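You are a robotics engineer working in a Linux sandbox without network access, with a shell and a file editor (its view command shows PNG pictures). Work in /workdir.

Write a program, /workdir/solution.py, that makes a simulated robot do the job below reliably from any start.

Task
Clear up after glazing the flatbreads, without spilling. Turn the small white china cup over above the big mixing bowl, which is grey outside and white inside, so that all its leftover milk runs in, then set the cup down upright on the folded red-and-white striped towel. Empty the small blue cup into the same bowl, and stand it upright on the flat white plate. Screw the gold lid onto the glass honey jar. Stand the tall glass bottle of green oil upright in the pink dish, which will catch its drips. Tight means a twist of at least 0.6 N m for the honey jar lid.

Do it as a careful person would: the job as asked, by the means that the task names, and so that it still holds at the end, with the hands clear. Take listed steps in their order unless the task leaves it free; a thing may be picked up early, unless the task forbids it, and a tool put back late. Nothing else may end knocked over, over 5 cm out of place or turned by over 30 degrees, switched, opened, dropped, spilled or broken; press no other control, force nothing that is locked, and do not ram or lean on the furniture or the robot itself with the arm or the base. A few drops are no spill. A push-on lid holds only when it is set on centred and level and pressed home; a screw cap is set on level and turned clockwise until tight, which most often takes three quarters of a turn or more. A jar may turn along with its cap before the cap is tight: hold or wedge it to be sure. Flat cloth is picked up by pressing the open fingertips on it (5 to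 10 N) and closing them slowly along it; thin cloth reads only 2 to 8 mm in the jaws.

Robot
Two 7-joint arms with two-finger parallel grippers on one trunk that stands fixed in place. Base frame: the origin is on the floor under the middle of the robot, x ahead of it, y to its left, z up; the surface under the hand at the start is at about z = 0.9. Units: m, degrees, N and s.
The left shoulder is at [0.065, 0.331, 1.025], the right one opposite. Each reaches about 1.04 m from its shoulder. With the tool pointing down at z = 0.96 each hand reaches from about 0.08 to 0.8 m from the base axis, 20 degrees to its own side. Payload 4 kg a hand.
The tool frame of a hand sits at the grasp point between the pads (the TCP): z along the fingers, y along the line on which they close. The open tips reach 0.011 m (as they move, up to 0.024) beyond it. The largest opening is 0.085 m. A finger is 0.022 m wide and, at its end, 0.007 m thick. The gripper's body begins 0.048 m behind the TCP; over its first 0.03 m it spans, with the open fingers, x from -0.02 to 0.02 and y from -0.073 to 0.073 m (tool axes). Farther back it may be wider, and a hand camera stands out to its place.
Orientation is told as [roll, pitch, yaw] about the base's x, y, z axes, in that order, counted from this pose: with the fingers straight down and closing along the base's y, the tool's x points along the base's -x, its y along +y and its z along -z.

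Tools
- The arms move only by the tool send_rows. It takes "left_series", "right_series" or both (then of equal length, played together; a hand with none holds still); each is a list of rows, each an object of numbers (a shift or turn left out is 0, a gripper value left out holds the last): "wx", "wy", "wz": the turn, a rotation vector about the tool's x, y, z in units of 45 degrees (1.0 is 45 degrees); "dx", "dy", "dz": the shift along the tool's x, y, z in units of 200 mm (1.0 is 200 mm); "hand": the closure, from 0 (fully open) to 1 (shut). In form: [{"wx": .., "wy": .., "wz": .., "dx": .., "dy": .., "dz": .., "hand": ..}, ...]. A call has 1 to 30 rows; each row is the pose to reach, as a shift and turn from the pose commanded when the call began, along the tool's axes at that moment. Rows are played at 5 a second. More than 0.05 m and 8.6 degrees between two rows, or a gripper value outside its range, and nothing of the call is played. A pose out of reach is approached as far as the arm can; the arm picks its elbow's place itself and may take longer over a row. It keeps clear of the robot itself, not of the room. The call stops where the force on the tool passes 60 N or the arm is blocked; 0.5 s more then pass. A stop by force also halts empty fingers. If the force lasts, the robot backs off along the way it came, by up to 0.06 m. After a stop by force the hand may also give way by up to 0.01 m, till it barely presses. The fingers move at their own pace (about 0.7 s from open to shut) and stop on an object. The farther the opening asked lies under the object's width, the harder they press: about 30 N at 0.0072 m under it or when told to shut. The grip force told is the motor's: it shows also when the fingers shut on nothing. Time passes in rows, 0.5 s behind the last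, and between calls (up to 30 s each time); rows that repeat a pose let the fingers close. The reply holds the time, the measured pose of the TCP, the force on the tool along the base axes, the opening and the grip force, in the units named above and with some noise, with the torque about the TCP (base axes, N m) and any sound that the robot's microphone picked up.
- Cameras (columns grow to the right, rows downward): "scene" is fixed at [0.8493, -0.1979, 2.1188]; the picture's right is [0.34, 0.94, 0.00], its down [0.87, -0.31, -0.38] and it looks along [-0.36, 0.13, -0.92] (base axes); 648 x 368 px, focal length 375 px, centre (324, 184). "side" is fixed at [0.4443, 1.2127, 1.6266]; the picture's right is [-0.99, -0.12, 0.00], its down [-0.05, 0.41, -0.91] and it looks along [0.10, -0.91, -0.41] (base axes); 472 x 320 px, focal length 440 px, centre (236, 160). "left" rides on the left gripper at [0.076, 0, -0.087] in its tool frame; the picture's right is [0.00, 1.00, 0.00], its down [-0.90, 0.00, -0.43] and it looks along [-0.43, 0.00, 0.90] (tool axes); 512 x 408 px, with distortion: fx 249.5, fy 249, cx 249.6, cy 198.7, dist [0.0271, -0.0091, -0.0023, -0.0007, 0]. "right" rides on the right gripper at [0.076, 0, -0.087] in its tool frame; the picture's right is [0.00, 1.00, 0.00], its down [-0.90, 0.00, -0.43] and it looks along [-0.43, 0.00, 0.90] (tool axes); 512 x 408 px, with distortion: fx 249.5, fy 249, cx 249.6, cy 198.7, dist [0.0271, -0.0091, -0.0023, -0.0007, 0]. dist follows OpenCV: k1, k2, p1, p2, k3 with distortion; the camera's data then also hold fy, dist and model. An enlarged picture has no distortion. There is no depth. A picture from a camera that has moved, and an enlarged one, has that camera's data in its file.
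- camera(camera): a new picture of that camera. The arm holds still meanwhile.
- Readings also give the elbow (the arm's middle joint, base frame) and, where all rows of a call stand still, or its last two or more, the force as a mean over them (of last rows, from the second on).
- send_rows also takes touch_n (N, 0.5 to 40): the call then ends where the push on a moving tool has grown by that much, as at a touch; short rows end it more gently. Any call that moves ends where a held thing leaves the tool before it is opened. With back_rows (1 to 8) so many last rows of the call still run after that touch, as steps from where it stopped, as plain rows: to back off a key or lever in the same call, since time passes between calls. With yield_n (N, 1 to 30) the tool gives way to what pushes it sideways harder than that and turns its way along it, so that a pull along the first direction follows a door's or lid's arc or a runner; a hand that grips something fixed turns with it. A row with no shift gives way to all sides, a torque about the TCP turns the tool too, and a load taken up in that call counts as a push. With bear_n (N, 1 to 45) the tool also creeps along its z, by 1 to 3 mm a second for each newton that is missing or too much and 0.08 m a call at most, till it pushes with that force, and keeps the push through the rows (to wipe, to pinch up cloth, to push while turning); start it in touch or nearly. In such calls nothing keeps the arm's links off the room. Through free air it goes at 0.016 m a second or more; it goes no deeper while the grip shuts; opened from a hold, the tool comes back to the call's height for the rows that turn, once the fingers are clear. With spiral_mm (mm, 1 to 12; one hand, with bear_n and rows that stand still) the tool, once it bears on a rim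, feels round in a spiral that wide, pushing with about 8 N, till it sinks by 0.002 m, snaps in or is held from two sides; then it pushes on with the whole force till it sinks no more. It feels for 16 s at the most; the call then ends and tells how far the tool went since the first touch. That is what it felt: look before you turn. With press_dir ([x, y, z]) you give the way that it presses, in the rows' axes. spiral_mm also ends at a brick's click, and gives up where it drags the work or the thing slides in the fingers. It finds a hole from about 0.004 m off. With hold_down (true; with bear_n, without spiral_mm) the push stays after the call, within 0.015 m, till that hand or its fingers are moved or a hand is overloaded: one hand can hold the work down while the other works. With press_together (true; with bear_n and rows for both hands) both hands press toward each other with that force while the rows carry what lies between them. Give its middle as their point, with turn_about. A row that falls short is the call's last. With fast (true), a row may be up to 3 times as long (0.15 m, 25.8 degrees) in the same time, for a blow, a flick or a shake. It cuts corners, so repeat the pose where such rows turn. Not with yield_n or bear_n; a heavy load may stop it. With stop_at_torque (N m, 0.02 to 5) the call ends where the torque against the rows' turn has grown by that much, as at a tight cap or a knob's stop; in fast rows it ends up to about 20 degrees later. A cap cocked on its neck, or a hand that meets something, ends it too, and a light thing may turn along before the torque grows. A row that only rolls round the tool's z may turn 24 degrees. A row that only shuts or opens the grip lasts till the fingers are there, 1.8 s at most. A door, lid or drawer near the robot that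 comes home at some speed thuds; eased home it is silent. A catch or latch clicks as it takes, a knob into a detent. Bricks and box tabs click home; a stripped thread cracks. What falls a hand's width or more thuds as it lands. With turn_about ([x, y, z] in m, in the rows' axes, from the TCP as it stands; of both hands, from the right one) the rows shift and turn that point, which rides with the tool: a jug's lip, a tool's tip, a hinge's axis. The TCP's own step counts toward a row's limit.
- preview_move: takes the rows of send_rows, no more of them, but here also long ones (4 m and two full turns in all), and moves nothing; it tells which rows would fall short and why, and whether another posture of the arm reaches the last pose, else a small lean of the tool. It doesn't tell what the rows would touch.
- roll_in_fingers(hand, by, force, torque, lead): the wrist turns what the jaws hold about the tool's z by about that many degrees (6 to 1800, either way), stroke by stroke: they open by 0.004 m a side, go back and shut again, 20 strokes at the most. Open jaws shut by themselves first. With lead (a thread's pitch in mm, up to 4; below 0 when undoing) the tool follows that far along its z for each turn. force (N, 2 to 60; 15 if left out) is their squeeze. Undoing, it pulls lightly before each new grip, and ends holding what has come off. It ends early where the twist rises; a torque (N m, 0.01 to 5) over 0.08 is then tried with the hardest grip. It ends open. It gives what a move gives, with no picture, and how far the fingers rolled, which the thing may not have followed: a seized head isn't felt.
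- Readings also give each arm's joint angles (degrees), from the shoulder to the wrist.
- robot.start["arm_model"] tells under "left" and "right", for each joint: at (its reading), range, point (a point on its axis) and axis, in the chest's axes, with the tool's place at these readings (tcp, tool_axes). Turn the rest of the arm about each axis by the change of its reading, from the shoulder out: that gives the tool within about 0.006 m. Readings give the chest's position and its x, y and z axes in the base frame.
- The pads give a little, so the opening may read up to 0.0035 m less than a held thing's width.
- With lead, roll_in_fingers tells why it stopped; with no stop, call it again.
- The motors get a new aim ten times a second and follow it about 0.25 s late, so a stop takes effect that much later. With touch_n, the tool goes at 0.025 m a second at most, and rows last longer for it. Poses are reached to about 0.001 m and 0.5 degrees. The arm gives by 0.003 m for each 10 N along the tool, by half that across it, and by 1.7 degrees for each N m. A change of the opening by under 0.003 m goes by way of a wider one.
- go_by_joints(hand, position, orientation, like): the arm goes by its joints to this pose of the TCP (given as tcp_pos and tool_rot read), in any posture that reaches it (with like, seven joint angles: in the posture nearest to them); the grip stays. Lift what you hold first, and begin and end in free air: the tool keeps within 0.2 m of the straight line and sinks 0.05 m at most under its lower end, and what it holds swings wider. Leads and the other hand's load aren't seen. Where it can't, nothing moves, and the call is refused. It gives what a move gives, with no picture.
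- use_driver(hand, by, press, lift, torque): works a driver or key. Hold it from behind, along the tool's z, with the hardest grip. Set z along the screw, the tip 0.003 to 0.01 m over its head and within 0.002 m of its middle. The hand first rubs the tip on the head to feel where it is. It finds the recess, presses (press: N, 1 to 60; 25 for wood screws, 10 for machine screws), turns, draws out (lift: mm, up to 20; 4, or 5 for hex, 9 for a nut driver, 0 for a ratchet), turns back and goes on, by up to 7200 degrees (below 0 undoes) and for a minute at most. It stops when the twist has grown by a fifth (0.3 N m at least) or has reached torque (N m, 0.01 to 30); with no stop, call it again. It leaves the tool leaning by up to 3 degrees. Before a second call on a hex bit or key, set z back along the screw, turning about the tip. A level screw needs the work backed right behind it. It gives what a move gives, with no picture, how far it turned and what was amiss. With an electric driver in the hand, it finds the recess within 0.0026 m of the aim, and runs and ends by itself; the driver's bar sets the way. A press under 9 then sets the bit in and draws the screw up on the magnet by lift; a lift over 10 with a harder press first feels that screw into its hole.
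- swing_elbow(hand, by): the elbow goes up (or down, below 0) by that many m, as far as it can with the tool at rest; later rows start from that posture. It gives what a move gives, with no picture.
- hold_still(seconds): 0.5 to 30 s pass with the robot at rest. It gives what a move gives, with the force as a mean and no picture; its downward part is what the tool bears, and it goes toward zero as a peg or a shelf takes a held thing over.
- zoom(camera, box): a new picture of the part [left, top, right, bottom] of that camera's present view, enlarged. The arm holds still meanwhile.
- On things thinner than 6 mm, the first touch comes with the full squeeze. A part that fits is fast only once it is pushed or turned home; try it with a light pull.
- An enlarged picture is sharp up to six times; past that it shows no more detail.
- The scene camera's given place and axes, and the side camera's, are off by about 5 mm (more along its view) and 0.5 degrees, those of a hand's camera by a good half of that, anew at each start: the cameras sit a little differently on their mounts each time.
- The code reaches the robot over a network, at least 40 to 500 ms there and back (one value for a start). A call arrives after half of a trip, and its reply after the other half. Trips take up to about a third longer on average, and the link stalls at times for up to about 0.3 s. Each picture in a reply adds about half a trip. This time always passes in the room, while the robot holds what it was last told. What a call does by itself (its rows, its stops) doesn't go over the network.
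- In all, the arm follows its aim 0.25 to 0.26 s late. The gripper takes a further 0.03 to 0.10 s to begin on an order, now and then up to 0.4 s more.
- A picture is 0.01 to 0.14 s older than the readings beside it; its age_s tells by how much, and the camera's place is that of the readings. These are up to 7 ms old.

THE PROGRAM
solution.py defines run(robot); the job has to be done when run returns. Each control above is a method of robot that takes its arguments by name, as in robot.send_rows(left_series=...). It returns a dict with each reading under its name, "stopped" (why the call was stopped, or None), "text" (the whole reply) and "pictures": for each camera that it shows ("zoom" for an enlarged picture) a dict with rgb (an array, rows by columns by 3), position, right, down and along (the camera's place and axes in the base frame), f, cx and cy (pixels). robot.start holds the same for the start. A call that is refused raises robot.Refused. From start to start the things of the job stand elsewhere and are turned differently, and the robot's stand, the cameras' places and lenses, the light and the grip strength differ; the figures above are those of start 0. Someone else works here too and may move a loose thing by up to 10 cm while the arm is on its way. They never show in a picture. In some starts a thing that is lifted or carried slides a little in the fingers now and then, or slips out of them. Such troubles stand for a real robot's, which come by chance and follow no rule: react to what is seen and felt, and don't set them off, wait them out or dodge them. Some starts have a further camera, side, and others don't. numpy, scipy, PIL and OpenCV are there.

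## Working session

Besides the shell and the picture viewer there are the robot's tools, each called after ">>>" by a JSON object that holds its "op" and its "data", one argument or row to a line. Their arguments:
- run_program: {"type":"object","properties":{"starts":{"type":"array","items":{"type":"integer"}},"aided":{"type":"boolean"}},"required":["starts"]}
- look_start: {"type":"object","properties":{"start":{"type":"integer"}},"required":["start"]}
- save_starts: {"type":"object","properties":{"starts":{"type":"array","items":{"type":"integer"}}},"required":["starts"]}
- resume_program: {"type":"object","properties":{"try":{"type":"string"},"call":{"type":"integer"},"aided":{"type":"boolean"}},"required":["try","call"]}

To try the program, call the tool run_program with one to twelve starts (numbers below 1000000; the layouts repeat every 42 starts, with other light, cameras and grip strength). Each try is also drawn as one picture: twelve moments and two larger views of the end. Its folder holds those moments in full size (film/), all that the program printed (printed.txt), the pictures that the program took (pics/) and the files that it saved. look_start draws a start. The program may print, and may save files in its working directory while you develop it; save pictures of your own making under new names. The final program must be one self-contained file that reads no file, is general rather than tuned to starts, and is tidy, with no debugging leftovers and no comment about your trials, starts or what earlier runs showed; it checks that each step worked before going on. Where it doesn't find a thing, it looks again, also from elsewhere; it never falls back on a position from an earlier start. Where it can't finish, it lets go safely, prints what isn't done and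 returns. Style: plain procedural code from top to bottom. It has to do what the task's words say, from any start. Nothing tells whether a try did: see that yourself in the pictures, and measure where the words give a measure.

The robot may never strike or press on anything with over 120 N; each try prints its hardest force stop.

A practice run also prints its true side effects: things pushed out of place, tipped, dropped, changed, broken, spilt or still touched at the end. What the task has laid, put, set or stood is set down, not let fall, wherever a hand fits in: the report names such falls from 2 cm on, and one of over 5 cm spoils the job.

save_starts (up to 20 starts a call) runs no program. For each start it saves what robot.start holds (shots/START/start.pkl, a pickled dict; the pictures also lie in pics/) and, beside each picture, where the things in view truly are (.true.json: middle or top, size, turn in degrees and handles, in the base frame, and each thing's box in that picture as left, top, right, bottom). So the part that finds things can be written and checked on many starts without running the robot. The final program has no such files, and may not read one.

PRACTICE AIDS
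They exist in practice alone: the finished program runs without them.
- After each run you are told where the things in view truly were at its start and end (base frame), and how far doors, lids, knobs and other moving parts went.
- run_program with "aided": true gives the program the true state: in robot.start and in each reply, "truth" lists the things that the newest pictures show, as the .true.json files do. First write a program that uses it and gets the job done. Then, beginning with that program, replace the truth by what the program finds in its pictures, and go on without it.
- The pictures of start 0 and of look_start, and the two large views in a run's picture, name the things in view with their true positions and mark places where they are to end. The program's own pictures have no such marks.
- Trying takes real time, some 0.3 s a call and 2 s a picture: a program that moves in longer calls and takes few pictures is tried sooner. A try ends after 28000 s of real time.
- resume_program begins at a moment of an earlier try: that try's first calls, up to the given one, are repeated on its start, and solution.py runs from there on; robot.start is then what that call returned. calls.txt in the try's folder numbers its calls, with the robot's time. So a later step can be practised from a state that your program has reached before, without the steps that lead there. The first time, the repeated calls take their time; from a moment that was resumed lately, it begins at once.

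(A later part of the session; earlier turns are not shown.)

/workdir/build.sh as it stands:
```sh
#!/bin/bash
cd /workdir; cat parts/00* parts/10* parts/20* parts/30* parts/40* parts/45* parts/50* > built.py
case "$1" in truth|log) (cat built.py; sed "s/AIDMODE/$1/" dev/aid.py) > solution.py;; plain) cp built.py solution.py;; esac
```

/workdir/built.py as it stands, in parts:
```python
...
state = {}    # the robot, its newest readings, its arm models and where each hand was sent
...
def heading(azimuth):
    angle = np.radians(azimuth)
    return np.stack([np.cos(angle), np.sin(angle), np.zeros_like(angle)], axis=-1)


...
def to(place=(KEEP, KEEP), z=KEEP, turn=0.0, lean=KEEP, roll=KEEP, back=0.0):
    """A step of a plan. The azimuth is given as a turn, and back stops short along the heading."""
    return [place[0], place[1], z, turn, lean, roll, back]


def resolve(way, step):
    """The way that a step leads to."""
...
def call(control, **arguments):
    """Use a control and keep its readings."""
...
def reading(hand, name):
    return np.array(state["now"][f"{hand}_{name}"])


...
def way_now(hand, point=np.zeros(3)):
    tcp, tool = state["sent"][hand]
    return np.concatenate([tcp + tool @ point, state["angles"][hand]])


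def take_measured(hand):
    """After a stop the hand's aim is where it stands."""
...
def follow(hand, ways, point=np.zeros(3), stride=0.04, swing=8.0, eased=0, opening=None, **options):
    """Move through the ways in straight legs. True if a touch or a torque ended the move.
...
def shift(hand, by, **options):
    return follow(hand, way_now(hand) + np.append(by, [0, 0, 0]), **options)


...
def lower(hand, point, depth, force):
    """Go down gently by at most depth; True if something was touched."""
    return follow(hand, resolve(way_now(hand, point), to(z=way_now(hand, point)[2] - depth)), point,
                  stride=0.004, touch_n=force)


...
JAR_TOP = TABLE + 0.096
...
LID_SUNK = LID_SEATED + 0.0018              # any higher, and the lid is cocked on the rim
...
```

```bash
cd /workdir; cat parts/30_move.py
```

```text
# ---------------------------------------------------------------- moving

def other_hand(hand):
    return HANDS[1 - HANDS.index(hand)]


def call(control, **arguments):
    """Use a control and keep its readings."""
    robot = state["robot"]
    try:
        reply = getattr(robot, control)(**arguments)
    except robot.Refused as refusal:
        raise Refusal(f"{control} was refused: {refusal}")
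    if "time" in reply:
        state["now"] = reply
    return reply


def reading(hand, name):
    return np.array(state["now"][f"{hand}_{name}"])


def joints_now(hand):
    return np.radians(reading(hand, "joint angles"))


def measured_pose(hand):
    turn = Rotation.from_euler("xyz", reading(hand, "tool_rot"), degrees=True)
    return reading(hand, "tcp_pos"), turn.as_matrix() @ TOOL_DOWN


def way_now(hand, point=np.zeros(3)):
    tcp, tool = state["sent"][hand]
    return np.concatenate([tcp + tool @ point, state["angles"][hand]])


def take_measured(hand):
    """After a stop the hand's aim is where it stands."""
    tcp, tool = state["sent"][hand] = measured_pose(hand)
    known = state["angles"][hand]

    def misfit(angles):
        turn = Rotation.from_matrix(attitude(angles).T @ tool).as_rotvec(degrees=True)
        return np.append(turn, 0.05 * (angles - known)[2])

    state["angles"][hand] = least_squares(misfit, known).x


def closure(opening):
    return float(np.clip(1 - opening / FULL_OPENING, 0, 1))


def follow(hand, ways, point=np.zeros(3), stride=0.04, swing=8.0, eased=0, opening=None, **options):
    """Move through the ways in straight legs. True if a touch or a torque ended the move.

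    Stride and swing bound a row. An eased leg has at least that many rows and starts and ends softly.
    """
    last, samples = way_now(hand, point), []
    for way in np.atleast_2d(np.array(ways, float)):
        tcp, tool = tool_pose(np.linspace(last, way, 21), point)
        length = np.linalg.norm(np.diff(tcp, axis=0), axis=1).max() * 20
        turn = np.degrees(Rotation.from_matrix(tool[1:] @ tool[:-1].transpose(0, 2, 1)).magnitude().max()) * 20
        rows = int(np.ceil(max(length / stride, turn / swing, 0.5) * (2 if eased else 1)))
        shares = np.linspace(0, 1, max(rows, eased) + 1)[1:, None]
        if eased:
            shares -= np.sin(2 * np.pi * shares) / (2 * np.pi)
        samples += list(last + shares * (way - last))
        last = way
    for batch in np.array_split(np.array(samples), -(-len(samples) // 30)):
        origin, axes = state["sent"][hand]
        tcp, tool = tool_pose(batch, point)
        turns = Rotation.from_matrix(axes.T @ tool).as_rotvec(degrees=True)
        rows = [dict(zip(("dx", "dy", "dz", "wx", "wy", "wz"), values))
                for values in np.hstack([(tcp - origin) @ axes / 0.2, turns / 45]).tolist()]
        if opening is not None:
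            rows[0]["hand"] = closure(opening)
        reply = call("send_rows", **{f"{hand}_series": rows}, **options)
        remarks = " ".join(f"{key}: {value}" for key, value in reply.items()
                           if key.startswith("stopped in") or "out of reach" in key)
        if remarks or reply["stopped"] or "bear_n" in options:
            at, axes = measured_pose(hand)
            nearest = np.argmin(np.linalg.norm(tcp - at, axis=1) + 0.1 * np.linalg.norm(tool - axes, axis=(1, 2)))
            state["angles"][hand] = batch[nearest, 3:]
            take_measured(hand)
        else:
            state["sent"][hand], state["angles"][hand] = (tcp[-1], tool[-1]), batch[-1, 3:]
        if remarks or reply["stopped"]:
            if "asked" in remarks:
                return True
            raise Trouble(f"the {hand} hand fell short ({remarks or reply['stopped']})")
    return False


def shift(hand, by, **options):
    return follow(hand, way_now(hand) + np.append(by, [0, 0, 0]), **options)


def set_fingers(hand, opening):
    """Open or shut the fingers and give the opening that they reach."""
    call("send_rows", **{f"{hand}_series": [{"hand": closure(opening)}]})
    return float(reading(hand, "gripper_width"))


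def go_to_posture(hand, goal):
    """Go by the joints, in halves where the tool would stray far from the straight line."""
    start = joints_now(hand)
    tcp, tool, _, _ = forward(hand, np.linspace(start, goal, 21))
    line = (tcp[-1] - tcp[0]) / (np.linalg.norm(tcp[-1] - tcp[0]) + 1e-9)
    along = np.clip((tcp - tcp[0]) @ line, 0, np.linalg.norm(tcp[-1] - tcp[0]))
    stray = np.linalg.norm(tcp - tcp[0] - along[:, None] * line, axis=1).max()
    if stray > 0.17 or tcp[:, 2].min() < min(tcp[0, 2], tcp[-1, 2]) - 0.035:
        go_to_posture(hand, (start + goal) / 2)
        return go_to_posture(hand, goal)
    turn = Rotation.from_matrix(tool[-1] @ TOOL_DOWN).as_euler("xyz", degrees=True)
    reply = call("go_by_joints", hand=hand, position=tcp[-1].tolist(), orientation=turn.tolist(),
                 like=np.degrees(goal).tolist())
    state["sent"][hand] = tcp[-1], tool[-1]
    if reply["stopped"] or np.linalg.norm(reading(hand, "tcp_pos") - tcp[-1]) > 0.02:
        take_measured(hand)
        raise Trouble(f"the {hand} arm did not reach its posture ({reply['stopped']})")


def travel(hand, goal, partner=False):
    """Bring an empty arm to a posture, by another route if one is refused. True if it got there."""
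    for attempt in range(4):
        route = joint_route(hand, goal, attempt == 0, partner)
        try:
            for posture in route or ():
                go_to_posture(hand, posture)
        except Refusal:
            continue
        if route:
            return True
    return False


def distrust(plan, name):
    """Extra cost of a plan that resembles ones that have gone wrong, so that a new try differs."""
    return sum(8 + 12 * (np.linalg.norm(heading(azimuth) - heading(plan["entry"][3])) < 0.4)
               for what, hand, azimuth in state["missed"] if (what, hand) == (name, plan["hand"]))


def enter(plans, name, partner=False):
    """Bring an empty hand to the entry of the best plan that it can get to; gives that plan."""
    for plan in sorted(plans, key=lambda plan: plan["cost"] + distrust(plan, name))[:6]:
        hand = plan["hand"]
        state["entered"] = [(name, hand, plan["entry"][3])]
        if not partner:
            park(other_hand(hand))
        if travel(hand, plan["posture"], partner):
            state["angles"][hand] = plan["entry"][3:]
            planned, present = forward(hand, np.array([plan["posture"], joints_now(hand)]))[2][:, 3, 2]
            if abs(planned - present) > 0.02:
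                call("swing_elbow", hand=hand, by=float(planned - present))
            return plan
    raise Trouble(f"no clear way to the {name}")


def is_parked(hand):
    return np.abs(joints_now(hand) - PARKED).max() < 0.4


def park(hand, partner=False):
    if not (is_parked(hand) or travel(hand, PARKED, partner)):
        raise Trouble(f"no clear way back for the {hand} arm")


def level_hand_first():
    """At the jar, the hand that holds it from the side has to leave before the one on top."""
    return sorted(HANDS, key=lambda hand: -measured_pose(hand)[1][2, 2])


def park_both():
    for hand in level_hand_first():
        park(hand, partner=not is_parked(other_hand(hand)))


def advance(hand, stages, what):
    """Plan the stages afresh from where the hand stands; gives the ways of the first."""
    plans = search(hand, stages) or search(hand, stages[:2])
    if not plans:
        raise Trouble(f"the {hand} hand has no clear way {what}")
    return plans[0]["legs"][0]


def draw_back():
    """Before anything is known of the table: hands up and toward their shoulders, then aside."""
    for hand in HANDS:
        arm, (tcp, tool) = state["arms"][hand], measured_pose(hand)
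        if tcp[2] < TABLE + 0.33:
            inward = (shoulder_of(hand) - tcp) * [1, 1, 0]
            goal = tcp + inward * (1 - 0.27 / np.linalg.norm(inward)) + (TABLE + 0.32 - tcp[2]) * UP
            joints, _ = inverse(hand, joints_now(hand)[None], goal[None], tool[None], 12)
            go_to_posture(hand, np.clip(joints[0], arm["range"][:, 0] + 0.03, arm["range"][:, 1] - 0.03))
        go_to_posture(hand, PARKED)


def begin(robot):
    places.clear()
    state.clear()
    state.update(robot=robot, now=robot.start, random=np.random.default_rng(0), sent={}, angles={},
                 held={}, above={}, blueness={}, drift={}, done=set(), missed=[],
                 scene=robot.start["pictures"]["scene"], clutter=np.ones((2 * MAP_CELLS + 1,) * 2))
    read_arm_models(robot.start)
    for hand in HANDS:
        state["angles"][hand] = np.array([180.0, 0.0, 0.0])
        take_measured(hand)
```

```bash
cd /workdir; sed -n 318,395p parts/50_job.py; echo ------; diff <(sed -n '/^CAMERA_AHEAD/,/^def regrip_lid/p' parts_v3/50_job.py) <(sed -n '/^CAMERA_AHEAD/,/^def regrip_lid/p' parts/50_job.py); cat /tmp/lidz.py; cat dev/aid.py
```

```text
def screw(hand, degrees, torque, swing):
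    """Turn the lid clockwise, pressing lightly, with a new grip when the wrist runs out.

    True if the twist rose to the torque before so many degrees were turned.
    """
    while degrees > 1:
        if turning_room(hand, -1) < 30:
            regrip_lid(hand, max(turning_room(hand, 1), 0))
        elif way_now(hand)[2] < LID_SEATED - 0.0045:
            regrip_lid(hand, 0)
        stroke = min(degrees, turning_room(hand, -1), 28 * swing)
        if stroke <= 0:
            raise Trouble("the wrist has no room to turn")
        stopped = follow(hand, resolve(way_now(hand), to(turn=-stroke)), swing=swing, bear_n=12, stop_at_torque=torque)
        check_hold(hand)
        places["jar"] = np.append(way_now(hand)[:2], TABLE)
        if stopped:
            return True
        degrees -= stroke
    return False


def tighten(hand):
    """Screw the lid home while the jar is held. True once the twist has been measured as tight."""
    for _ in range(3):
        if not screw(hand, 400, 0.6, 4):
            return False
        twists = [0.0]
        while len(twists) < 10 and np.mean(twists[-2:]) < WELL_TIGHT:
            follow(hand, resolve(way_now(hand), to(turn=-2)))
            twists.append(call("hold_still", seconds=0.5)[f"{hand}_ft_torque"][2])
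        if np.mean(sorted(twists)[-3 if len(twists) > 3 else -2:]) > TIGHT:
            return True
        regrip_lid(hand, 0)
    return False


def holding_plans(helper, jar):
    """Plans for the other hand to take the jar from the side; the higher up they begin, the better."""
    grasp, around = make_grasp(), surroundings(helper, ["jar", "lid"], partner=True)
    descents = [[to(jar, JAR_GRIP + 0.055, turn, JAR_LEAN, back=0.1)] for turn in range(-48, 49, 8)]
    stages = [([[to()]], grasp, surroundings(helper)), (descents, grasp, around),
              ([[to(jar, JAR_GRIP + 0.012, back=0.07), to(jar, JAR_GRIP, back=0.006)]], grasp, around)]
    plans = []
    for height, back, lean in ((0.27, 0.18, 70), (0.22, 0.12, 62), (0.16, 0.12, 72), (0.11, 0.11, JAR_LEAN)):
        entries = entry_ways(to(jar, TABLE + height, back=back), range(-180, 180, 8), [lean])
        plans += [dict(plan, cost=plan["cost"] + 200 * (0.27 - height)) for plan in search(helper, stages, entries)]
    return plans


def carry_plans(hand, goal):
    """Plans to carry the jar by its lid, just clear of the table."""
    height = way_now(hand)[2]
    grasp = make_grasp(0.06, load=[[0, 0, 0.045, 0.04], [0, 0, 0.085, 0.04]], weight=5.0)
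    options = [[to(z=height + 0.015), to(goal, turn=turn)] for turn in (0, -25, 25)]
    return search(hand, [(options, grasp, surroundings(hand, ["jar", "lid"]))])


def carry_jar(hand, ways):
    follow(hand, ways, stride=0.03, eased=6)
    check_hold(hand)
    lower(hand, np.zeros(3), 0.03, 4)
    places["jar"] = np.append(way_now(hand)[:2], TABLE)


def within_reach(helper, jar):
    return any(plan["cost"] < 100 for plan in holding_plans(helper, jar))


def bring_jar_near(hand, helper):
    """Carry the jar by its lid to the nearest spot at which the other hand can take it with ease, if any."""
    jar = places["jar"]
    toward = azimuth_of(shoulder_of(helper) - jar)
    for distance in np.arange(0.05, 0.46, 0.05):
        for goal in jar + distance * heading(toward + np.array([0, -20, -40, 20, 40])):
            if goal[0] > min(jar[0], 0.3) and level_distance(goal, shoulder_of(helper)) < 0.92:
                plans = carry_plans(hand, goal)
                if plans and within_reach(helper, goal):
------
4a5
> LID_SUNK = LID_SEATED + 0.0018              # any higher, and the lid is cocked on the rim
32c33
<         "over jar": ([[to(jar, JAR_TOP + 0.045), to(z=JAR_TOP + 0.028)]], full, around),
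---
>         "over jar": ([[to(jar, JAR_TOP + 0.045)]], full, around),
35a37,54
> def seat_lid(hand, aim):
>     """Lower the lid onto the neck, and shift it toward the side on which it rests. True once it has sunk."""
>     above = resolve(way_now(hand), to(z=JAR_TOP + 0.03))
>     for _ in range(4):
>         follow(hand, resolve(above, to(aim)), stride=0.02, eased=4)
>         unloaded = call("hold_still", seconds=0.5)[f"{hand}_ft_torque"]
>         shift(hand, (aim - reading(hand, "tcp_pos")) * [1, 1, 0])
>         if not lower(hand, np.zeros(3), 0.034, 5):
>             return False
>         if way_now(hand)[2] > LID_SUNK:
>             follow(hand, [resolve(way_now(hand), to(turn=-32))] * 6, bear_n=7)
>         if way_now(hand)[2] < LID_SUNK:
>             return True
>         aim = aim + 0.002 * heading(azimuth_of(np.cross(UP, reading(hand, "ft_torque") - unloaded)))
>         follow(hand, resolve(way_now(hand), to(z=above[2])), stride=0.01)
>     return False
> 
> 
70c89
<     for _ in range(3):
---
>     for _ in range(2):
76,84c95,96
<         above, low = ways("over jar")
<         aim = places["jar"] - off_middle * heading(azimuth)
<         follow(hand, [above, resolve(low, to(aim))], stride=0.02, eased=4)
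<         call("hold_still", seconds=0.5)
<         shift(hand, (aim - reading(hand, "tcp_pos")) * [1, 1, 0])
<         touched = lower(hand, np.zeros(3), 0.032, 5)
<         if touched and way_now(hand)[2] > LID_SEATED + 0.003:
<             follow(hand, resolve(way_now(hand), to(turn=-40)), bear_n=8)
<         if touched and way_now(hand)[2] < LID_SEATED + 0.003:
---
>         follow(hand, ways("over jar"), stride=0.02, eased=4)
>         if seat_lid(hand, places["jar"] - off_middle * heading(azimuth)):
import re,glob,json,numpy as np
for run in sorted(glob.glob('runs/02[23]*')):
    L=open(run+'/log.txt').read().split('\n'); out=[]
    for i,l in enumerate(L):
        if 'look fine' in l: out.append(l.split()[2]+re.sub(r'\s+',' ',re.search(r'err (\[.*?\])',l)[1]))
        if 'set_lid_on/lower' in l:
            z=lambda l: eval(re.search(r' p (\[.*?\])',l)[1])[2]
            out.append('z%.1f'%(z(l)*1000-1000)+(' wig%.1f'%(z(L[i+1])*1000-1000) if 'set_lid_on r' in L[i+1] or 'set_lid_on l' in L[i+1] else ''))
        if 'close_jar/screw' in l: out.append('s%.1f'%(z(l)*1000-1000))
    print(run[5:],*out)


# ================================================================ DEV AID (aided runs only)
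import json, time, traceback
_NAMES = {'stoneware mixing bowl': 'bowl', 'folded tea towel': 'towel', 'side plate': 'plate', 'deep dish': 'dish',
          'honey jar': 'jar', 'honey jar lid': 'lid', 'olive oil bottle': 'bottle'}
_TRUE, _N, _LOG, _MODE = {}, [0, None], open('log.txt', 'w'), 'AIDMODE'
_call0, _spot0, _fine0, _run0, _enter0 = call, spot, fine_spot, run, enter


def _log(*a):
    print(*a, file=_LOG, flush=True)


def _take(o):
    cups = [t for t in o.get('truth', ()) if t['name'] == 'ramekin']
    new = {_NAMES[t['name']]: t for t in o.get('truth', ()) if t['name'] in _NAMES}
    if len(cups) == 2:
        new['white cup'], new['blue cup'] = cups
    elif cups and 'white cup' in _TRUE:
        new[min(CUPS, key=lambda c: level_distance(_TRUE[c]['centre'], cups[0]['centre']))] = cups[0]
    held = [h for h, _ in state['held'].values()]
    for k, t in new.items():
        if k in _TRUE and k not in held and level_distance(t['centre'], _TRUE[k]['centre']) > 0.006:
            _log('   MOVED', k, _TRUE[k]['centre'], '->', t['centre'], 'tilt', t['tilt'])
    _TRUE.update(new)


def call(control, **a):
    _N[0] += 1
    try:
        r = _call0(control, **a)
    except Refusal as e:
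        _N[0] -= 1
        _log('REFUSED', control, a, e)
        raise
    if 'truth' in r and r.get('pictures'):
        _take(r)
    for p in r.get('pictures', {}).values():
        p['n'] = _N[0]
        p['cam'] = a.get('camera', '?') + ('Z' if control == 'zoom' else '')
        p['truth'] = {k: [*t['centre'][:2], t['foot_top_z'][0], t['tilt']] for k, t in _TRUE.items()}
    if 'time' in r and control != 'camera':
        h = a.get('hand') or next((k[:-7] for k in a if k.endswith('_series')), None) or _N[1] or 'left'
        _N[1] = h
        fn = [f.name for f in traceback.extract_stack()[:-1] if f.name not in ('follow', 'shift', '<module>')][-2:]
        _log(_N[0], 't%.1f' % r['time'], '/'.join(fn), h[0], len(a.get(h + '_series', ())), 'p', r[h + '_tcp_pos'], 'r', r[h + '_tool_rot'], 'F', r[h + '_contact_force'], 'T', r[h + '_ft_torque'],
             'w', r[h + '_gripper_width'], 'q', [round(x) for x in r[h + '_joint angles']],
             {k: v for k, v in r.items() if (k not in state['robot'].start or k == 'stopped' and v) and 'joints allow' not in k and 'mean' not in k and k != 'truth'} or '')
    return r


def _judge(kind, name, picture, near, reach, place, score):
    t = picture.get('truth', {}).get(name)
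    if t is None:
        _log('   look', kind, name, picture.get('cam'), picture.get('n'), 'score %.2f' % score, place.round(4))
        return place, score
    if name in CUPS and _MODE != 'truth':
        t = min((picture['truth'][c] for c in CUPS), key=lambda q: level_distance(q, place))
    true = np.array([t[0], t[1], near[2]])
    _log('   look', kind, name, picture['cam'], picture['n'], 'err', ((place - true)[:2] * 1000).round(1), 'score %.2f' % score, 'off %.0f' % (level_distance(near, true) * 1000))
    with open('looks.jsonl', 'a') as f:
        print(json.dumps(dict(kind=kind, name=name, n=picture['n'], cam=picture['cam'], near=near.tolist(), reach=reach, truth=picture['truth'], place=place.tolist(), score=score, screens=_SCREENS[0], taken=_SCREENS[1])), file=f)
    if _MODE == 'truth' and kind == 'spot':
        good = score > FAIR_SCORE and level_distance(place, true) < (0.006 if 'scene' not in picture['cam'] else 0.0)
        if not good:
            return (true, 0.9) if level_distance(near, true) < reach else (place, 0.0)
    return place, score


_SCREENS, _screens0 = [None, None], screens


def screens(sought):
    found = _screens0(sought)
    _SCREENS[0] = found.round(4).tolist()
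    return found


def spot(name, picture, near, reach, taken=()):
    _SCREENS[1] = [[*np.round(p, 4).tolist(), float(r)] for p, r in taken]
    return _judge('spot', name, picture, near, reach, *_spot0(name, picture, near, reach, taken))


def fine_spot(name, picture, near):
    return _judge('fine', name, picture, near, 0.012, *_fine0(name, picture, near))


def enter(plans, name, partner=False):
    p = _enter0(plans, name, partner)
    _log('== ENTER', name, p['hand'], 'cost %.0f' % p['cost'], p['entry'].round(3), p['grasp']['point'].round(3))
    return p


_milk0 = milk_signs


def milk_signs(hand, point):
    r = _milk0(hand, point)
    _log('   milk %.2f %.2f' % r)
    return r


def run(robot):
    state['held'] = {}
    _take(robot.start)
    _print = print
    globals()['print'] = lambda *a, **k: (_print(*a, **k), 'file' in k or _print('!!!!', *a, file=_LOG, flush=True))
    _run0(robot)
    call('camera', camera='scene')
    print('blueness', {k: round(v, 3) for k, v in state['blueness'].items()}, 'cpu %.0f' % time.process_time())
```

```bash
cd /workdir; cat dev/fake.py; cat dev/all.sh; ls runs | tail -30
```

```text
# kinematic stand-in with crude contacts: python3 dev/fake.py solution.py START [seed for moving things]
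import sys,glob,pickle,json,time,os
exec(open(sys.argv[1]).read())
NAMES={'stoneware mixing bowl':'bowl','folded tea towel':'towel','side plate':'plate','deep dish':'dish','honey jar':'jar','honey jar lid':'lid','olive oil bottle':'bottle'}
def truth(s):
    out={}
    for f in glob.glob(f'/workdir/shots/{s}/pics/000_*.true.json'):
        T=json.load(open(f))['things']
        for t in T:
            if t['name'] in NAMES: out[NAMES[t['name']]]=np.array([*t['centre'][:2],TABLE])
        c=[t for t in T if t['name']=='ramekin']
        if len(c)==2: out['white cup'],out['blue cup']=[np.array([*t['centre'][:2],TABLE]) for t in c]
    return out
class Fake:
    class Refused(Exception): pass
    def __init__(s,n):
        s.start=pickle.load(open(f'/workdir/shots/{n}/start.pkl','rb'))
        s.W={}
        for m in (n+42,n-42,n):
            if os.path.exists(f'/workdir/shots/{m}'): s.W.update(truth(m))
        s.q={h:np.radians(s.start[h+'_joint angles']) for h in HANDS}; s.t=0; s.w={h:0.085 for h in HANDS}; s.held={}; s.turned=0; s.on=False; s.calls=0; s.pics=0; s.gbj=0
    def pose(s,h):
        p,R,_,_=forward(h,s.q[h][None]); return p[0],R[0]
    def rd(s,**extra):
        o={k:v for k,v in s.start.items() if k!='pictures'}; o['time']=round(s.t,1); s.calls+=1
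        for h in s.q:
            p,R=s.pose(h); o[h+'_tcp_pos']=p.round(4).tolist(); o[h+'_tool_rot']=Rotation.from_matrix(R@TOOL_DOWN).as_euler('xyz',degrees=True).round(1).tolist(); o[h+'_joint angles']=np.degrees(s.q[h]).round(1).tolist()
            o[h+'_gripper_width']=s.w[h]; o[h+'_ft_torque']=[0,0,0.9 if s.turned>265 and s.held.get(h,[0])[0]=='lid' else 0]; o[h+'_contact_force']=[0,0,{'bottle':-16.3,'jar':-5}.get(s.held.get(h,[0])[0],0)]
        o.update(extra); return o
    def support(s,n):
        p=s.W[n]
        for a,b in PAIRS:
            if a==n and level_distance(p,s.W[b])<(0.003 if n=='lid' else 0.04): return TABLE+{'towel':0.017,'plate':0.006,'dish':0.005,'jar':0.0885}[b]
        return TABLE
    def fingers(s,h,c):
        want=0.085*(1-c); p,R=s.pose(h)
        if h in s.held:
            if want>s.w[h]: s.held.pop(h); s.w[h]=want
            return
        s.w[h]=want
        if c<0.99: return
        for n,pl in s.W.items():
            d=level_distance(p,pl); z=p[2]-pl[2]
            w=(0.0088 if 'cup' in n and abs(d-0.04)<0.012 and z<0.055 else 0.0084 if n=='dish' and abs(d-0.071)<0.012 and z<0.05 else 0.059 if n=='lid' and d<0.01 and z<0.03 else
               0.068 if n=='jar' and d<0.015 and z<0.07 else 0.03 if n=='bottle' and d<0.015 and 0.3<z<0.36 else None)
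            if w: s.w[h]=w; s.held[h]=(n,R.T@(pl-p)); return
    def send_rows(s,**k):
        for h in s.q:
            if h+'_series' not in k: continue
            p0,R0=s.pose(h); s.t+=0.6; lp,lR=p0,R0
            assert len(k[h+'_series'])<=30
            for i,r in enumerate(k[h+'_series']):
                s.t+=0.2
                p=p0+R0@[0.2*r.get(a,0) for a in('dx','dy','dz')]; R=R0@Rotation.from_rotvec([45*r.get(a,0) for a in('wx','wy','wz')],degrees=True).as_matrix()
                dv=Rotation.from_matrix(lR.T@R).as_rotvec(degrees=True)
                if np.linalg.norm(p-lp)>0.0501 or np.linalg.norm(dv)>8.6: print('!!row too long',np.linalg.norm(p-lp),dv); raise s.Refused('long')
                lp,lR=p,R
                n=s.held.get(h,[None])[0]; stop=False
                if n and 'touch_n' in k:
                    foot=p+R@s.held[h][1]; sup=s.support(n) if not(n=='lid' and s.on) else TABLE+0.0857
                    if foot[2]<sup: p=p+(sup-foot[2])*UP; stop=True; s.on|=n=='lid'
                if n=='lid' and s.on and 'bear_n' in k:
                    s.turned+=dv[2]; p=p.copy(); p[2]=TABLE+0.1095-0.0028*min(s.turned,270)/270
                    stop='stop_at_torque' in k and s.turned>(272 if k['stop_at_torque']>0.5 else 262)
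                q,e=inverse(h,s.q[h][None],p[None],R[None],8); s.q[h]=q[0]; rg=state['arms'][h]['range']
                if e[0]>0.002 or (q<rg[:,0]-0.02).any() or (q>rg[:,1]+0.02).any(): print('!!short',h,e,np.degrees(q).round()); return s.rd(stopped='limit')
                if n:
                    s.W[n]=p+R@s.held[h][1]
                    if n=='lid' and s.on: s.W['jar']=s.W['lid']-0.0857*UP
                elif 'touch_n' in k and 0.05<s.w[h]<0.07 and p[2]<TABLE+0.04 and level_distance(p,s.W['dish'])<0.08:
                    d=R[:,2]*[1,1,0]; mv=(p+0.08*d/np.linalg.norm(d)-s.W['dish'])*[1,1,0]; s.W['dish']=s.W['dish']+mv; s.W['bottle']=s.W['bottle']+mv
                if 'hand' in r: s.fingers(h,r['hand'])
                if stop: return s.rd(**{f'stopped in row {i} ({h} hand)':'as asked'})
        return s.rd()
    def go_by_joints(s,hand,position,orientation,like):
        d=0.7+np.abs(np.degrees(s.q[hand])-like).max()/21; s.t+=d; s.gbj+=d; s.q[hand]=np.radians(like); return s.rd()
    def swing_elbow(s,**k): return s.rd()
    def camera(s,**k): s.pics+=1; return {'pictures':{k['camera']:s.start['pictures'][k['camera']]}}
    def hold_still(s,seconds): s.t+=seconds; return s.rd(**{h+'_mean force':[0,0,s.t] for h in HANDS})
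    def zoom(s,**k): s.pics+=1; return {'pictures':{'zoom':s.start['pictures']['scene']}}
def spot(name,picture,near,reach,taken=()):
    p=R.W[name]; return np.array([*p[:2],near[2]]),(0.9 if level_distance(p,near)<reach else 0)
def fine_spot(name,picture,near): return spot(name,picture,near,0.012)
def enlarge(camera,picture,name,*a): R.pics+=1; screens(name); return picture
def clear_view(picture,screens): return np.ones(picture['rgb'].shape[:2],np.float32)
def blueness(picture,place): return 0.3*(level_distance(place,R.W['blue cup'])<0.01)
_enter=enter
def enter(plans,name,partner=False):
    p=_enter(plans,name,partner); LOG.append('%s:%s%d'%(name[:5],p['hand'][0],p['cost']-3*p['grasp'].get('lean',0))+('/%d'%p['entry'][4] if 'cup' in name else '')+('~%d'%d if (d:=droop(p['hand'],p['posture'][None])[0])>0.5 else '')); return p
if __name__=='__main__':
    np.set_printoptions(precision=3,suppress=True,linewidth=200)
    for n in sys.argv[2].split(','):
        LOG=[]; t=time.process_time(); R=Fake(int(n)); print('start',n); run(R); print('   cpu %.0f sim %.0f (joints %.0f) calls %d pics %d'%(time.process_time()-t,R.t,R.gbj,R.calls,R.pics),*LOG,flush=True)
#!/bin/bash
cd /workdir; export OMP_NUM_THREADS=1 OPENBLAS_NUM_THREADS=1
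A=$(echo $1 | tr ',' '\n' | awk 'NR%2==1' | paste -sd,); B=$(echo $1 | tr ',' '\n' | awk 'NR%2==0' | paste -sd,)
timeout 570 python3 dev/fake.py built.py $A $2 > /tmp/f0.txt 2>&1 &
[ -n "$B" ] && timeout 570 python3 dev/fake.py built.py $B $2 > /tmp/f1.txt 2>&1 || : > /dev/null
wait
cat /tmp/f0.txt /tmp/f1.txt | cut -c1-200 | uniq | awk '/^start/{printf "%s ", $0; next} /^All done/{printf "OK"; next} {print}'
022_start141
022_start145
022_start146
022_start147
022_start152
022_start154
022_start155
022_start157
022_start160
022_start5023
022_start5040
022_start5063
023_start150
023_start157
023_start158
023_start160
023_start161
023_start162
023_start163
023_start164
023_start165
023_start167
023_start172
023_start180
024_start147
025_start180
026_start147
027_start180
028_start147
029_start180
```

```bash
cd /workdir; python3 /tmp/lidz.py; for r in 022_start147 023_start180; do echo; echo $r; grep -n "look fine" -A0 runs/$r/log.txt; awk '/ENTER lid/{f=1} f{print; n++} n>48{exit}' runs/$r/log.txt | sed -E 's/ q \[[^]]*\]//' | cut -c1-260 | tail -n 34; done
```

```text
022_start141 lid[ 1.1 -1.6] lid[0.4 2.8] jar[-0.3 3.5] z16.2 wig8.8 s6.9 s6.2
022_start145 lid[-2.4 -4. ] lid[3.8 0.2] jar[-1.4 -4.2] z10.1 s8.0 s7.6 s8.0
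022_start146 lid[ 2.5 -3.7] lid[3.5 3.1] jar[ 4.7 -0.2] z3.5 s7.1 s6.6
022_start147 lid[ 3.2 -1.2] lid[ 2.7 -0.6] jar[1.2 1.1] z16.8 wig16.3 jar[1.3 1.6] z16.8 wig12.8 jar[0. 0.9] z16.7 wig11.7 s8.4 s7.1
022_start152 lid[ 3.3 -1.5] lid[1.4 2.7] jar[0.7 2.9] z9.4 s7.4 s6.7
022_start154 lid[ 2.5 -0.5] lid[-0.9 4.2] jar[0.9 3.4] z10.0 s8.3 s7.5
022_start155 lid[ 2.4 -5. ] lid[-1. 4.7] jar[1.6 4. ] z8.9 s7.1 s7.7
022_start157 lid[-5.1 -1.2] lid[ 1. -4.6] jar[-1.2 -5. ] z9.4 s7.5 s8.1
022_start160 lid[ 0.4 -0.2] lid[ 1.9 -0.6] jar[ 0.8 -2. ] z4.8 s7.0 s7.9 s8.3 s8.2 s8.3
022_start5023 lid[-2.8 2.1] lid[-1.6 -2.5] jar[-3.6 0.8] z9.3 s7.3 s6.7 s8.8
022_start5040 lid[ 0.8 -1.1] lid[-0.1 -1.2] jar[-0.4 -0.2] z9.9 s8.1 s7.7 s7.6
022_start5063 lid[-0.5 -1.3] lid[2.3 1.6] jar[ 0. -1.3] z9.8 s8.2 s7.3 s8.0
023_start150 lid[ 0. -1.4] lid[0.8 1.3] jar[ 0.2 -1.5] z16.7 wig9.1 s6.9 s8.0
023_start157 lid[-4. -3.3] lid[ 2.6 -3.3] jar[-1. -5.1] z9.6 s7.9 s7.7
023_start158 lid[-4.3 -5.1] lid[ 6.4 -3.6] jar[ 1.4 -7.4] z16.7 wig9.0 s7.1 s6.5 s8.2
023_start160 lid[ 0.9 -0.2] lid[ 1.7 -0.9] jar[ 1.2 -1.8] z9.4 s7.3 s8.2
023_start161 lid[0.8 0.3] lid[-0.2 2.4] jar[0.7 1.5] z11.0 s9.3 s8.6 s8.4
023_start162 lid[ 1.7 -2.2] lid[-2. 0.9] jar[0.3 3.4] z16.8 wig9.3 s7.7 s7.5
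023_start163 lid[-0.2 -1.1] lid[ 1.7 -0.2] jar[ 0.5 -1.3] z9.6 s8.1 s7.9 s8.0
023_start164 lid[-1.5 0.1] lid[-0.1 -0.2] jar[-1.8 -0.3] z9.3 s7.2 s6.8 s8.2
023_start165 lid[ 4.1 -2.6] lid[1.4 3.6] jar[ 4.6 -1.1] z17.3 wig9.9 s7.9 s7.7
023_start167 lid[-0.2 3.1] lid[-3. -2.9] jar[-3.4 0. ] z9.4 s7.5 s7.0 s8.0
023_start172 lid[-0.4 -0.7] lid[ 0.7 -0. ] jar[ 1.1 -0.6] z9.8 s8.0 s7.5 s8.6
023_start180 lid[0.5 0.5] lid[-2.2 -5.8] jar[-1.6 -0.1] z16.8 wig11.7 s11.5 s1.4

022_start147
100:   look fine lid rightZ 101 err [ 3.2 -1.2] score 0.82 off 4
--
102:   look fine lid rightZ 104 err [ 2.7 -0.6] score 0.78 off 4
--
112:   look fine jar rightZ 115 err [1.2 1.1] score 0.76 off 4
--
121:   look fine jar rightZ 125 err [1.3 1.6] score 0.75 off 3
--
130:   look fine jar rightZ 135 err [0.  0.9] score 0.77 off 2
116 t204.5 close_jar/set_lid_on r 13 p [0.3198, -0.4199, 1.0246] r [0.2, 0.0, 70.1] F [-0.3, 0.8, -0.6] T [0.0, -0.03, -0.01] w 0.059 
117 t205.6 close_jar/set_lid_on r 0 p [0.3199, -0.4199, 1.0246] r [0.2, 0.0, 70.1] F [-0.4, 0.1, 0.1] T [0.0, -0.03, 0.01] w 0.059 
118 t206.4 close_jar/set_lid_on r 1 p [0.3199, -0.4199, 1.0246] r [0.2, 0.0, 70.1] F [0.8, 0.2, -0.6] T [-0.02, -0.01, -0.01] w 0.059 
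119 t207.8 set_lid_on/lower r 9 p [0.3199, -0.42, 1.0168] r [0.2, 0.1, 70.1] F [-0.3, 0.1, 1.2] T [-0.04, 0.01, 0.02] w 0.059 {'stopped': "stopped in row 4 (right hand): the force on the tool changed by as much as was asked; the commanded pose now lies on the 
120 t209.7 close_jar/set_lid_on r 6 p [0.3199, -0.4203, 1.0163] r [0.0, 0.0, 30.1] F [-0.4, -0.6, 8.3] T [-0.06, 0.14, 0.06] w 0.059 
121 t211.1 close_jar/set_lid_on r 4 p [0.3201, -0.4199, 1.0481] r [-0.1, 0.0, 29.8] F [-0.6, 1.0, -0.4] T [-0.01, -0.02, 0.02] w 0.059 
122 t214.9 close_jar/set_lid_on r 16 p [0.3204, -0.3438, 1.0791] r [-0.1, -0.1, 89.9] F [0.3, -1.3, 0.6] T [-0.02, 0.03, 0.01] w 0.059 
   look spot jar right 123 err [0.9 3.1] score 0.74 off 1
   look fine jar rightZ 125 err [1.3 1.6] score 0.75 off 3
126 t219.1 close_jar/set_lid_on r 13 p [0.3198, -0.4197, 1.0232] r [-0.1, -0.1, 89.9] F [0.4, -0.2, -0.9] T [0.03, 0.0, 0.0] w 0.059 
127 t220.2 close_jar/set_lid_on r 0 p [0.3198, -0.4196, 1.0234] r [-0.1, -0.1, 89.9] F [-0.9, -0.2, -0.2] T [0.01, -0.03, -0.03] w 0.059 
128 t221.0 close_jar/set_lid_on r 1 p [0.3198, -0.4196, 1.0234] r [-0.1, -0.1, 89.9] F [-0.9, 0.0, -0.2] T [-0.03, -0.02, -0.05] w 0.059 
129 t222.4 set_lid_on/lower r 9 p [0.32, -0.4198, 1.0168] r [0.0, -0.1, 89.9] F [-0.4, -0.1, 2.0] T [-0.04, 0.01, -0.01] w 0.059 {'stopped': "stopped in row 4 (right hand): the force on the tool changed by as much as was asked; the commanded pose now lies on t
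130 t224.2 close_jar/set_lid_on r 6 p [0.3204, -0.4203, 1.0128] r [-0.2, -0.2, 49.9] F [0.3, -0.3, -0.3] T [-0.02, 0.0, -0.01] w 0.059 
131 t225.6 close_jar/set_lid_on r 4 p [0.3203, -0.4199, 1.0506] r [0.3, 0.0, 50.1] F [-0.7, -0.2, -0.2] T [-0.01, 0.0, 0.02] w 0.059 
132 t229.5 close_jar/set_lid_on r 16 p [0.2951, -0.3482, 1.0787] r [-0.2, 0.1, 109.8] F [-0.5, 0.5, -0.2] T [-0.04, -0.03, 0.02] w 0.059 
   look spot jar right 133 err [-0.5  2.1] score 0.73 off 2
   look fine jar rightZ 135 err [0.  0.9] score 0.77 off 2
136 t233.8 close_jar/set_lid_on r 13 p [0.3214, -0.4182, 1.0242] r [-0.3, 0.1, 109.8] F [0.0, -0.5, 0.7] T [0.01, 0.01, -0.03] w 0.059 
137 t234.9 close_jar/set_lid_on r 0 p [0.3213, -0.4182, 1.0244] r [-0.2, 0.1, 109.8] F [-0.6, -0.5, 0.4] T [0.02, -0.01, 0.04] w 0.059 
138 t235.7 close_jar/set_lid_on r 1 p [0.3205, -0.417, 1.0245] r [-0.3, 0.1, 109.8] F [-1.0, -0.4, 0.3] T [0.0, -0.01, -0.01] w 0.059 
139 t237.1 set_lid_on/lower r 9 p [0.3206, -0.417, 1.0167] r [-0.2, 0.1, 109.7] F [0.2, 0.2, 1.1] T [0.01, 0.01, 0.01] w 0.059 {'stopped': "stopped in row 4 (right hand): the force on the tool changed by as much as was asked; the commanded pose now lies on the
140 t238.9 close_jar/set_lid_on r 6 p [0.3207, -0.4176, 1.0117] r [0.0, 0.1, 70.1] F [0.0, -0.1, 0.7] T [0.01, 0.02, -0.02] w 0.059 
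141 t242.3 close_jar/screw r 14 p [0.3241, -0.4161, 1.0084] r [0.1, -0.1, -39.8] F [-0.2, 3.1, 13.0] T [0.05, -0.07, 0.05] w 0.0589 
142 t243.9 release/set_fingers r 1 p [0.324, -0.4163, 1.0085] r [0.1, -0.2, -39.9] F [-0.8, -0.3, 0.3] T [-0.02, -0.01, -0.03] w 0.0801 
143 t249.1 screw/regrip_lid r 23 p [0.3212, -0.4167, 1.0073] r [0.1, -0.3, 140.2] F [-0.5, 0.4, -0.4] T [0.04, 0.01, 0.0] w 0.0801 
144 t249.9 screw/regrip_lid r 1 p [0.3241, -0.4162, 1.0086] r [0.1, -0.3, 140.1] F [0.1, -0.8, 0.1] T [0.0, -0.04, 0.04] w 0.0801 
145 t251.6 grip/set_fingers r 1 p [0.3241, -0.4162, 1.0088] r [0.1, -0.3, 140.1] F [-0.6, 0.6, -0.5] T [0.0, 0.01, -0.02] w 0.0588 
146 t256.4 close_jar/screw r 21 p [0.325, -0.4165, 1.0071] r [0.0, -0.4, -19.6] F [0.8, -0.4, 11.0] T [0.03, 0.06, 0.08] w 0.0588 
147 t261.7 travel/go_to_posture l 0 p [0.14, 0.6537, 1.4484] r [31.0, 82.9, -33.4] F [0.3, -0.9, 0.3] T [0.0, -0.02, -0.05] w 0.085 
REFUSED go_by_joints {'hand': 'left', 'position': [0.6306090561568065, 0.2934297281355994, 1.3546191753195975], 'orientation': [-161.89104259273753, 74.38590989503642, 52.509665619531035], 'like': [15.990023640251067, 16.164828750215957, -20.410251576437208, 1
REFUSED go_by_joints {'hand': 'left', 'position': [0.5618140703735726, 0.46138089237058977, 1.4747099884191954], 'orientation': [162.3666283131982, 77.54898491608994, 36.95752683821892], 'like': [-4.434740471371152, 6.147835236242025, -26.864119304032794, 90.4
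REFUSED go_by_joints {'hand': 'left', 'position': [0.410960595120651, 0.34518528602297116, 1.4156072641188149], 'orientation': [160.3786242177242, 69.81013521778851, 21.94413968125541], 'like': [6.315928763156227, -9.78349800313989, -38.82535623522731, 120.761
REFUSED go_by_joints {'hand': 'left', 'position': [0.5609705451133388, 0.41093138461279866, 1.3894747775527545], 'orientation': [-158.1737156065596, 76.83232834440695, 75.66039559134083], 'like': [0.47891480581308743, 11.320683252792406, -31.27866470941984, 10

023_start180
106:   look fine lid rightZ 103 err [0.5 0.5] score 0.79 off 5
--
108:   look fine lid rightZ 106 err [-2.2 -5.8] score 0.80 off 5
--
116:   look fine jar rightZ 115 err [-1.6 -0.1] score 0.71 off 4
118 t236.5 close_jar/set_lid_on r 1 p [0.3924, -0.1238, 1.0239] r [0.1, 0.1, -135.0] F [0.2, -0.5, -0.1] T [-0.01, -0.02, 0.02] w 0.0597 
119 t238.1 set_lid_on/lower r 9 p [0.3933, -0.1241, 1.0168] r [0.1, 0.1, -135.0] F [0.9, -0.7, 0.3] T [0.05, 0.0, 0.01] w 0.0597 {'stopped': "stopped in row 4 (right hand): the force on the tool changed by as much as was asked; the commanded pose now lies on t
120 t240.1 close_jar/set_lid_on r 6 p [0.3933, -0.123, 1.0117] r [0.3, -0.1, -175.1] F [-1.4, -1.0, 6.8] T [-0.1, 0.05, 0.03] w 0.0597 
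121 t243.8 close_jar/screw r 14 p [0.3941, -0.1226, 1.0115] r [-0.3, -0.6, 75.0] F [0.5, -1.4, 12.3] T [-0.02, 0.1, 0.12] w 0.0597 
122 t245.8 release/set_fingers r 1 p [0.3938, -0.1226, 1.0121] r [-0.3, -0.6, 74.9] F [0.4, -0.4, 0.8] T [0.0, -0.01, 0.0] w 0.0801 
123 t251.2 screw/regrip_lid r 23 p [0.3934, -0.1236, 1.0076] r [-0.3, -0.6, -105.0] F [0.2, -0.3, -0.2] T [0.02, 0.0, 0.0] w 0.0801 
124 t252.1 screw/regrip_lid r 1 p [0.3942, -0.1233, 1.0072] r [-0.2, -0.6, -105.2] F [-0.8, 0.0, 0.2] T [-0.02, 0.0, 0.01] w 0.0801 
125 t253.9 grip/set_fingers r 1 p [0.394, -0.1231, 1.0074] r [-0.1, -0.8, -105.2] F [0.7, 0.4, -0.1] T [-0.01, 0.03, -0.03] w 0.0593 
126 t258.9 close_jar/screw r 21 p [0.3946, -0.1219, 1.0014] r [-0.2, -0.5, 95.3] F [-0.2, -0.4, 12.7] T [-0.04, 0.16, 0.02] w 0.0593 
127 t265.0 travel/go_to_posture l 0 p [0.3798, 0.2853, 1.5553] r [-70.0, 57.2, 62.0] F [0.2, -0.5, -0.5] T [-0.01, -0.01, -0.01] w 0.0852 
128 t268.8 travel/go_to_posture l 0 p [0.3512, 0.0524, 1.1703] r [-0.4, 69.8, 103.5] F [0.0, -0.1, 0.5] T [-0.01, 0.0, -0.02] w 0.0852 
== ENTER jar left cost 75 [ 3.51e-01  5.30e-02  1.17e+00 -7.60e+01  7.00e+01  0.00e+00] [0. 0. 0.]
129 t269.8 hold_jar/set_fingers l 1 p [0.3514, 0.0525, 1.1703] r [-0.4, 69.8, 103.5] F [-0.9, 0.2, 0.4] T [0.03, -0.01, 0.03] w 0.0852 
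130 t272.1 close_jar/hold_jar l 8 p [0.3989, -0.0226, 1.0017] r [-0.2, 80.2, 87.9] F [0.7, -0.3, 0.1] T [-0.03, 0.01, -0.04] w 0.0852 
131 t277.9 close_jar/hold_jar l 25 p [0.3946, -0.1161, 0.947] r [0.0, 80.1, 88.2] F [-0.1, 0.1, -0.5] T [0.0, 0.02, 0.02] w 0.0852 
132 t279.8 grip/set_fingers l 1 p [0.3953, -0.1151, 0.9471] r [0.3, 80.1, 88.4] F [-3.6, 2.4, 0.9] T [0.27, -0.17, 0.05] w 0.0689 
133 t281.6 release/set_fingers r 1 p [0.395, -0.1226, 1.0009] r [-0.2, -0.4, 95.2] F [-0.2, 0.3, 0.1] T [-0.03, -0.02, -0.01] w 0.0801 
134 t286.9 screw/regrip_lid r 23 p [0.3944, -0.1224, 1.007] r [-0.2, -0.3, -84.8] F [0.8, -0.9, 0.1] T [-0.02, -0.01, 0.02] w 0.0801 
135 t287.9 screw/regrip_lid r 1 p [0.3952, -0.1222, 1.0089] r [-0.1, -0.4, -85.0] F [0.1, 0.3, 0.3] T [-0.02, 0.01, 0.01] w 0.0801 
136 t289.8 grip/set_fingers r 1 p [0.3951, -0.1221, 1.0087] r [-0.1, -0.4, -85.0] F [-0.8, -1.0, -0.9] T [0.0, -0.01, 0.02] w 0.0595 
137 t296.4 tighten/screw r 29 p [0.3944, -0.1204, 1.0072] r [0.0, -0.3, 163.3] F [-2.9, 0.3, 13.7] T [0.08, -0.05, 0.04] w 0.0595 
138 t301.7 tighten/screw r 23 p [0.3943, -0.1219, 1.0053] r [0.2, -0.1, 94.3] F [-0.6, 0.5, -0.7] T [0.02, 0.01, -0.08] w 0.0593 {'stopped': 'stopped in row 19 (right hand): the torque grew by the amount asked; the commanded pose is now the measured one', 'sto
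139 t302.7 close_jar/tighten r 1 p [0.3944, -0.1217, 1.0053] r [0.2, -0.1, 93.2] F [0.7, 0.7, 1.1] T [-0.03, 0.06, 0.44] w 0.0593 
140 t304.0 close_jar/tighten r 0 p [0.3945, -0.1216, 1.0053] r [0.2, -0.1, 93.2] F [0.9, 0.4, -0.4] T [-0.09, 0.07, 0.44] w 0.0593 
141 t304.9 close_jar/tighten r 1 p [0.3942, -0.1216, 1.0053] r [0.3, -0.1, 91.8] F [0.7, -0.4, 0.3] T [0.04, -0.04, 0.68] w 0.0593 
142 t306.2 close_jar/tighten r 0 p [0.3943, -0.1216, 1.0053] r [0.3, -0.1, 91.7] F [1.1, 0.8, -0.6] T [-0.03, 0.1, 0.66] w 0.0593 
143 t307.1 close_jar/tighten r 1 p [0.3943, -0.1216, 1.0053] r [0.3, -0.1, 90.0] F [0.3, -0.1, 0.0] T [0.01, 0.05, 0.74] w 0.0593 
144 t308.4 close_jar/tighten r 0 p [0.3943, -0.1215, 1.0052] r [0.3, -0.1, 89.9] F [-0.4, -1.1, -0.4] T [-0.05, 0.08, 0.75] w 0.0593 
145 t309.6 close_jar/tighten r 1 p [0.394, -0.1216, 1.0053] r [0.2, 0.0, 87.9] F [-0.6, -0.5, 0.9] T [-0.07, 0.18, 0.82] w 0.0593 
146 t310.8 close_jar/tighten r 0 p [0.3939, -0.1215, 1.0052] r [0.2, 0.0, 87.9] F [0.7, -0.5, 0.5] T [-0.02, 0.25, 0.79] w 0.0593 
147 t311.8 close_jar/tighten r 1 p [0.3941, -0.1211, 1.0053] r [0.2, 0.0, 86.1] F [-1.1, -0.4, 0.4] T [0.01, 0.25, 0.8] w 0.0587 
148 t313.0 close_jar/tighten r 0 p [0.3942, -0.1212, 1.0052] r [0.2, 0.0, 86.0] F [-0.3, 0.2, 0.1] T [0.03, 0.24, 0.82] w 0.0587 
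149 t314.2 release/set_fingers l 1 p [0.3949, -0.1163, 0.947] r [-0.8, 80.1, 86.4] F [0.3, -0.6, -0.3] T [-0.04, -0.03, 0.0] w 0.0856 
150 t318.3 attempt/close_jar l 17 p [0.3551, 0.0549, 1.1678] r [-0.3, 70.0, 102.7] F [-0.6, 0.1, 0.4] T [0.05, -0.03, 0.0] w 0.0856 
```

```bash
cd /workdir; ./build.sh; cat built.py > solution.py; cat >> solution.py <<'EOF'

def run(robot):
    state.update(robot=robot,now=robot.start,sent={},angles={'right':np.array([robot.start['right_tool_rot'][2]+180,0.,0.])},held={}); take_measured('right')
    hand='right'
    def show(w): print(w, reading(hand,'tcp_pos'), 'F', reading(hand,'contact_force'), 'T', reading(hand,'ft_torque'), 'w', reading(hand,'gripper_width'), 't', state['now']['time'])
    first=True
    for off in [(0,0),(3,0),(0,3),(-3,0),(0,-3),(2,2),(-4,-2)]:
        if not first:
            follow(hand, resolve(way_now(hand), to(z=JAR_TOP+0.035)), stride=0.01)
            shift(hand, np.array([*off,0])/1000)
            call('hold_still',seconds=0.5)
        first=False
        print('--- off',off)
        lower(hand, np.zeros(3), 0.036, 3); show('touch')
        middle=way_now(hand)
        for radius in (0.002,0.0035,0.005):
            if way_now(hand)[2] < LID_SUNK: break
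            follow(hand,[resolve(way_now(hand), to(middle[:3]+radius*heading(a))) for a in np.arange(0,420,15)], bear_n=3); show('stir %.4f'%radius)
        follow(hand,[way_now(hand)]*5, bear_n=7); show('press')
EOF
grep -n "^def to" -A22 parts/20_plan.py; grep -n "^def heading" -A5 parts/*.py
```

```text
136:def to(place=(KEEP, KEEP), z=KEEP, turn=0.0, lean=KEEP, roll=KEEP, back=0.0):
137-    """A step of a plan. The azimuth is given as a turn, and back stops short along the heading."""
138-    return [place[0], place[1], z, turn, lean, roll, back]
139-
140-
141-def resolve(way, step):
142-    """The way that a step leads to."""
143-    step = np.asarray(step, float)
144-    goal = np.where(np.isnan(step[..., :6]), way, step[..., :6])
145-    goal[..., 3] = way[..., 3] + step[..., 3]
146-    goal[..., :3] -= step[..., 6:] * heading(goal[..., 3])
147-    return goal
148-
149-
150-def entry_ways(step, azimuths, leans):
151-    return np.array([resolve(np.array([0, 0, 0, azimuth, lean, 0.0]), step) for azimuth in azimuths for lean in leans])
152-
153-
154-def search(hand, stages, entries=None):
155-    """Beam search through stages of (alternative step lists, grasp, surroundings).
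156-
157-    It begins at the hand's present way, or at any posture for any of the entry ways. Gives
158-    plans, cheapest first: cost, first posture, first way, and the ways of each stage.
parts/10_kin.py:15:def heading(azimuth):
parts/10_kin.py-16-    angle = np.radians(azimuth)
parts/10_kin.py-17-    return np.stack([np.cos(angle), np.sin(angle), np.zeros_like(angle)], axis=-1)
parts/10_kin.py-18-
parts/10_kin.py-19-
parts/10_kin.py-20-def azimuth_of(vector):
```

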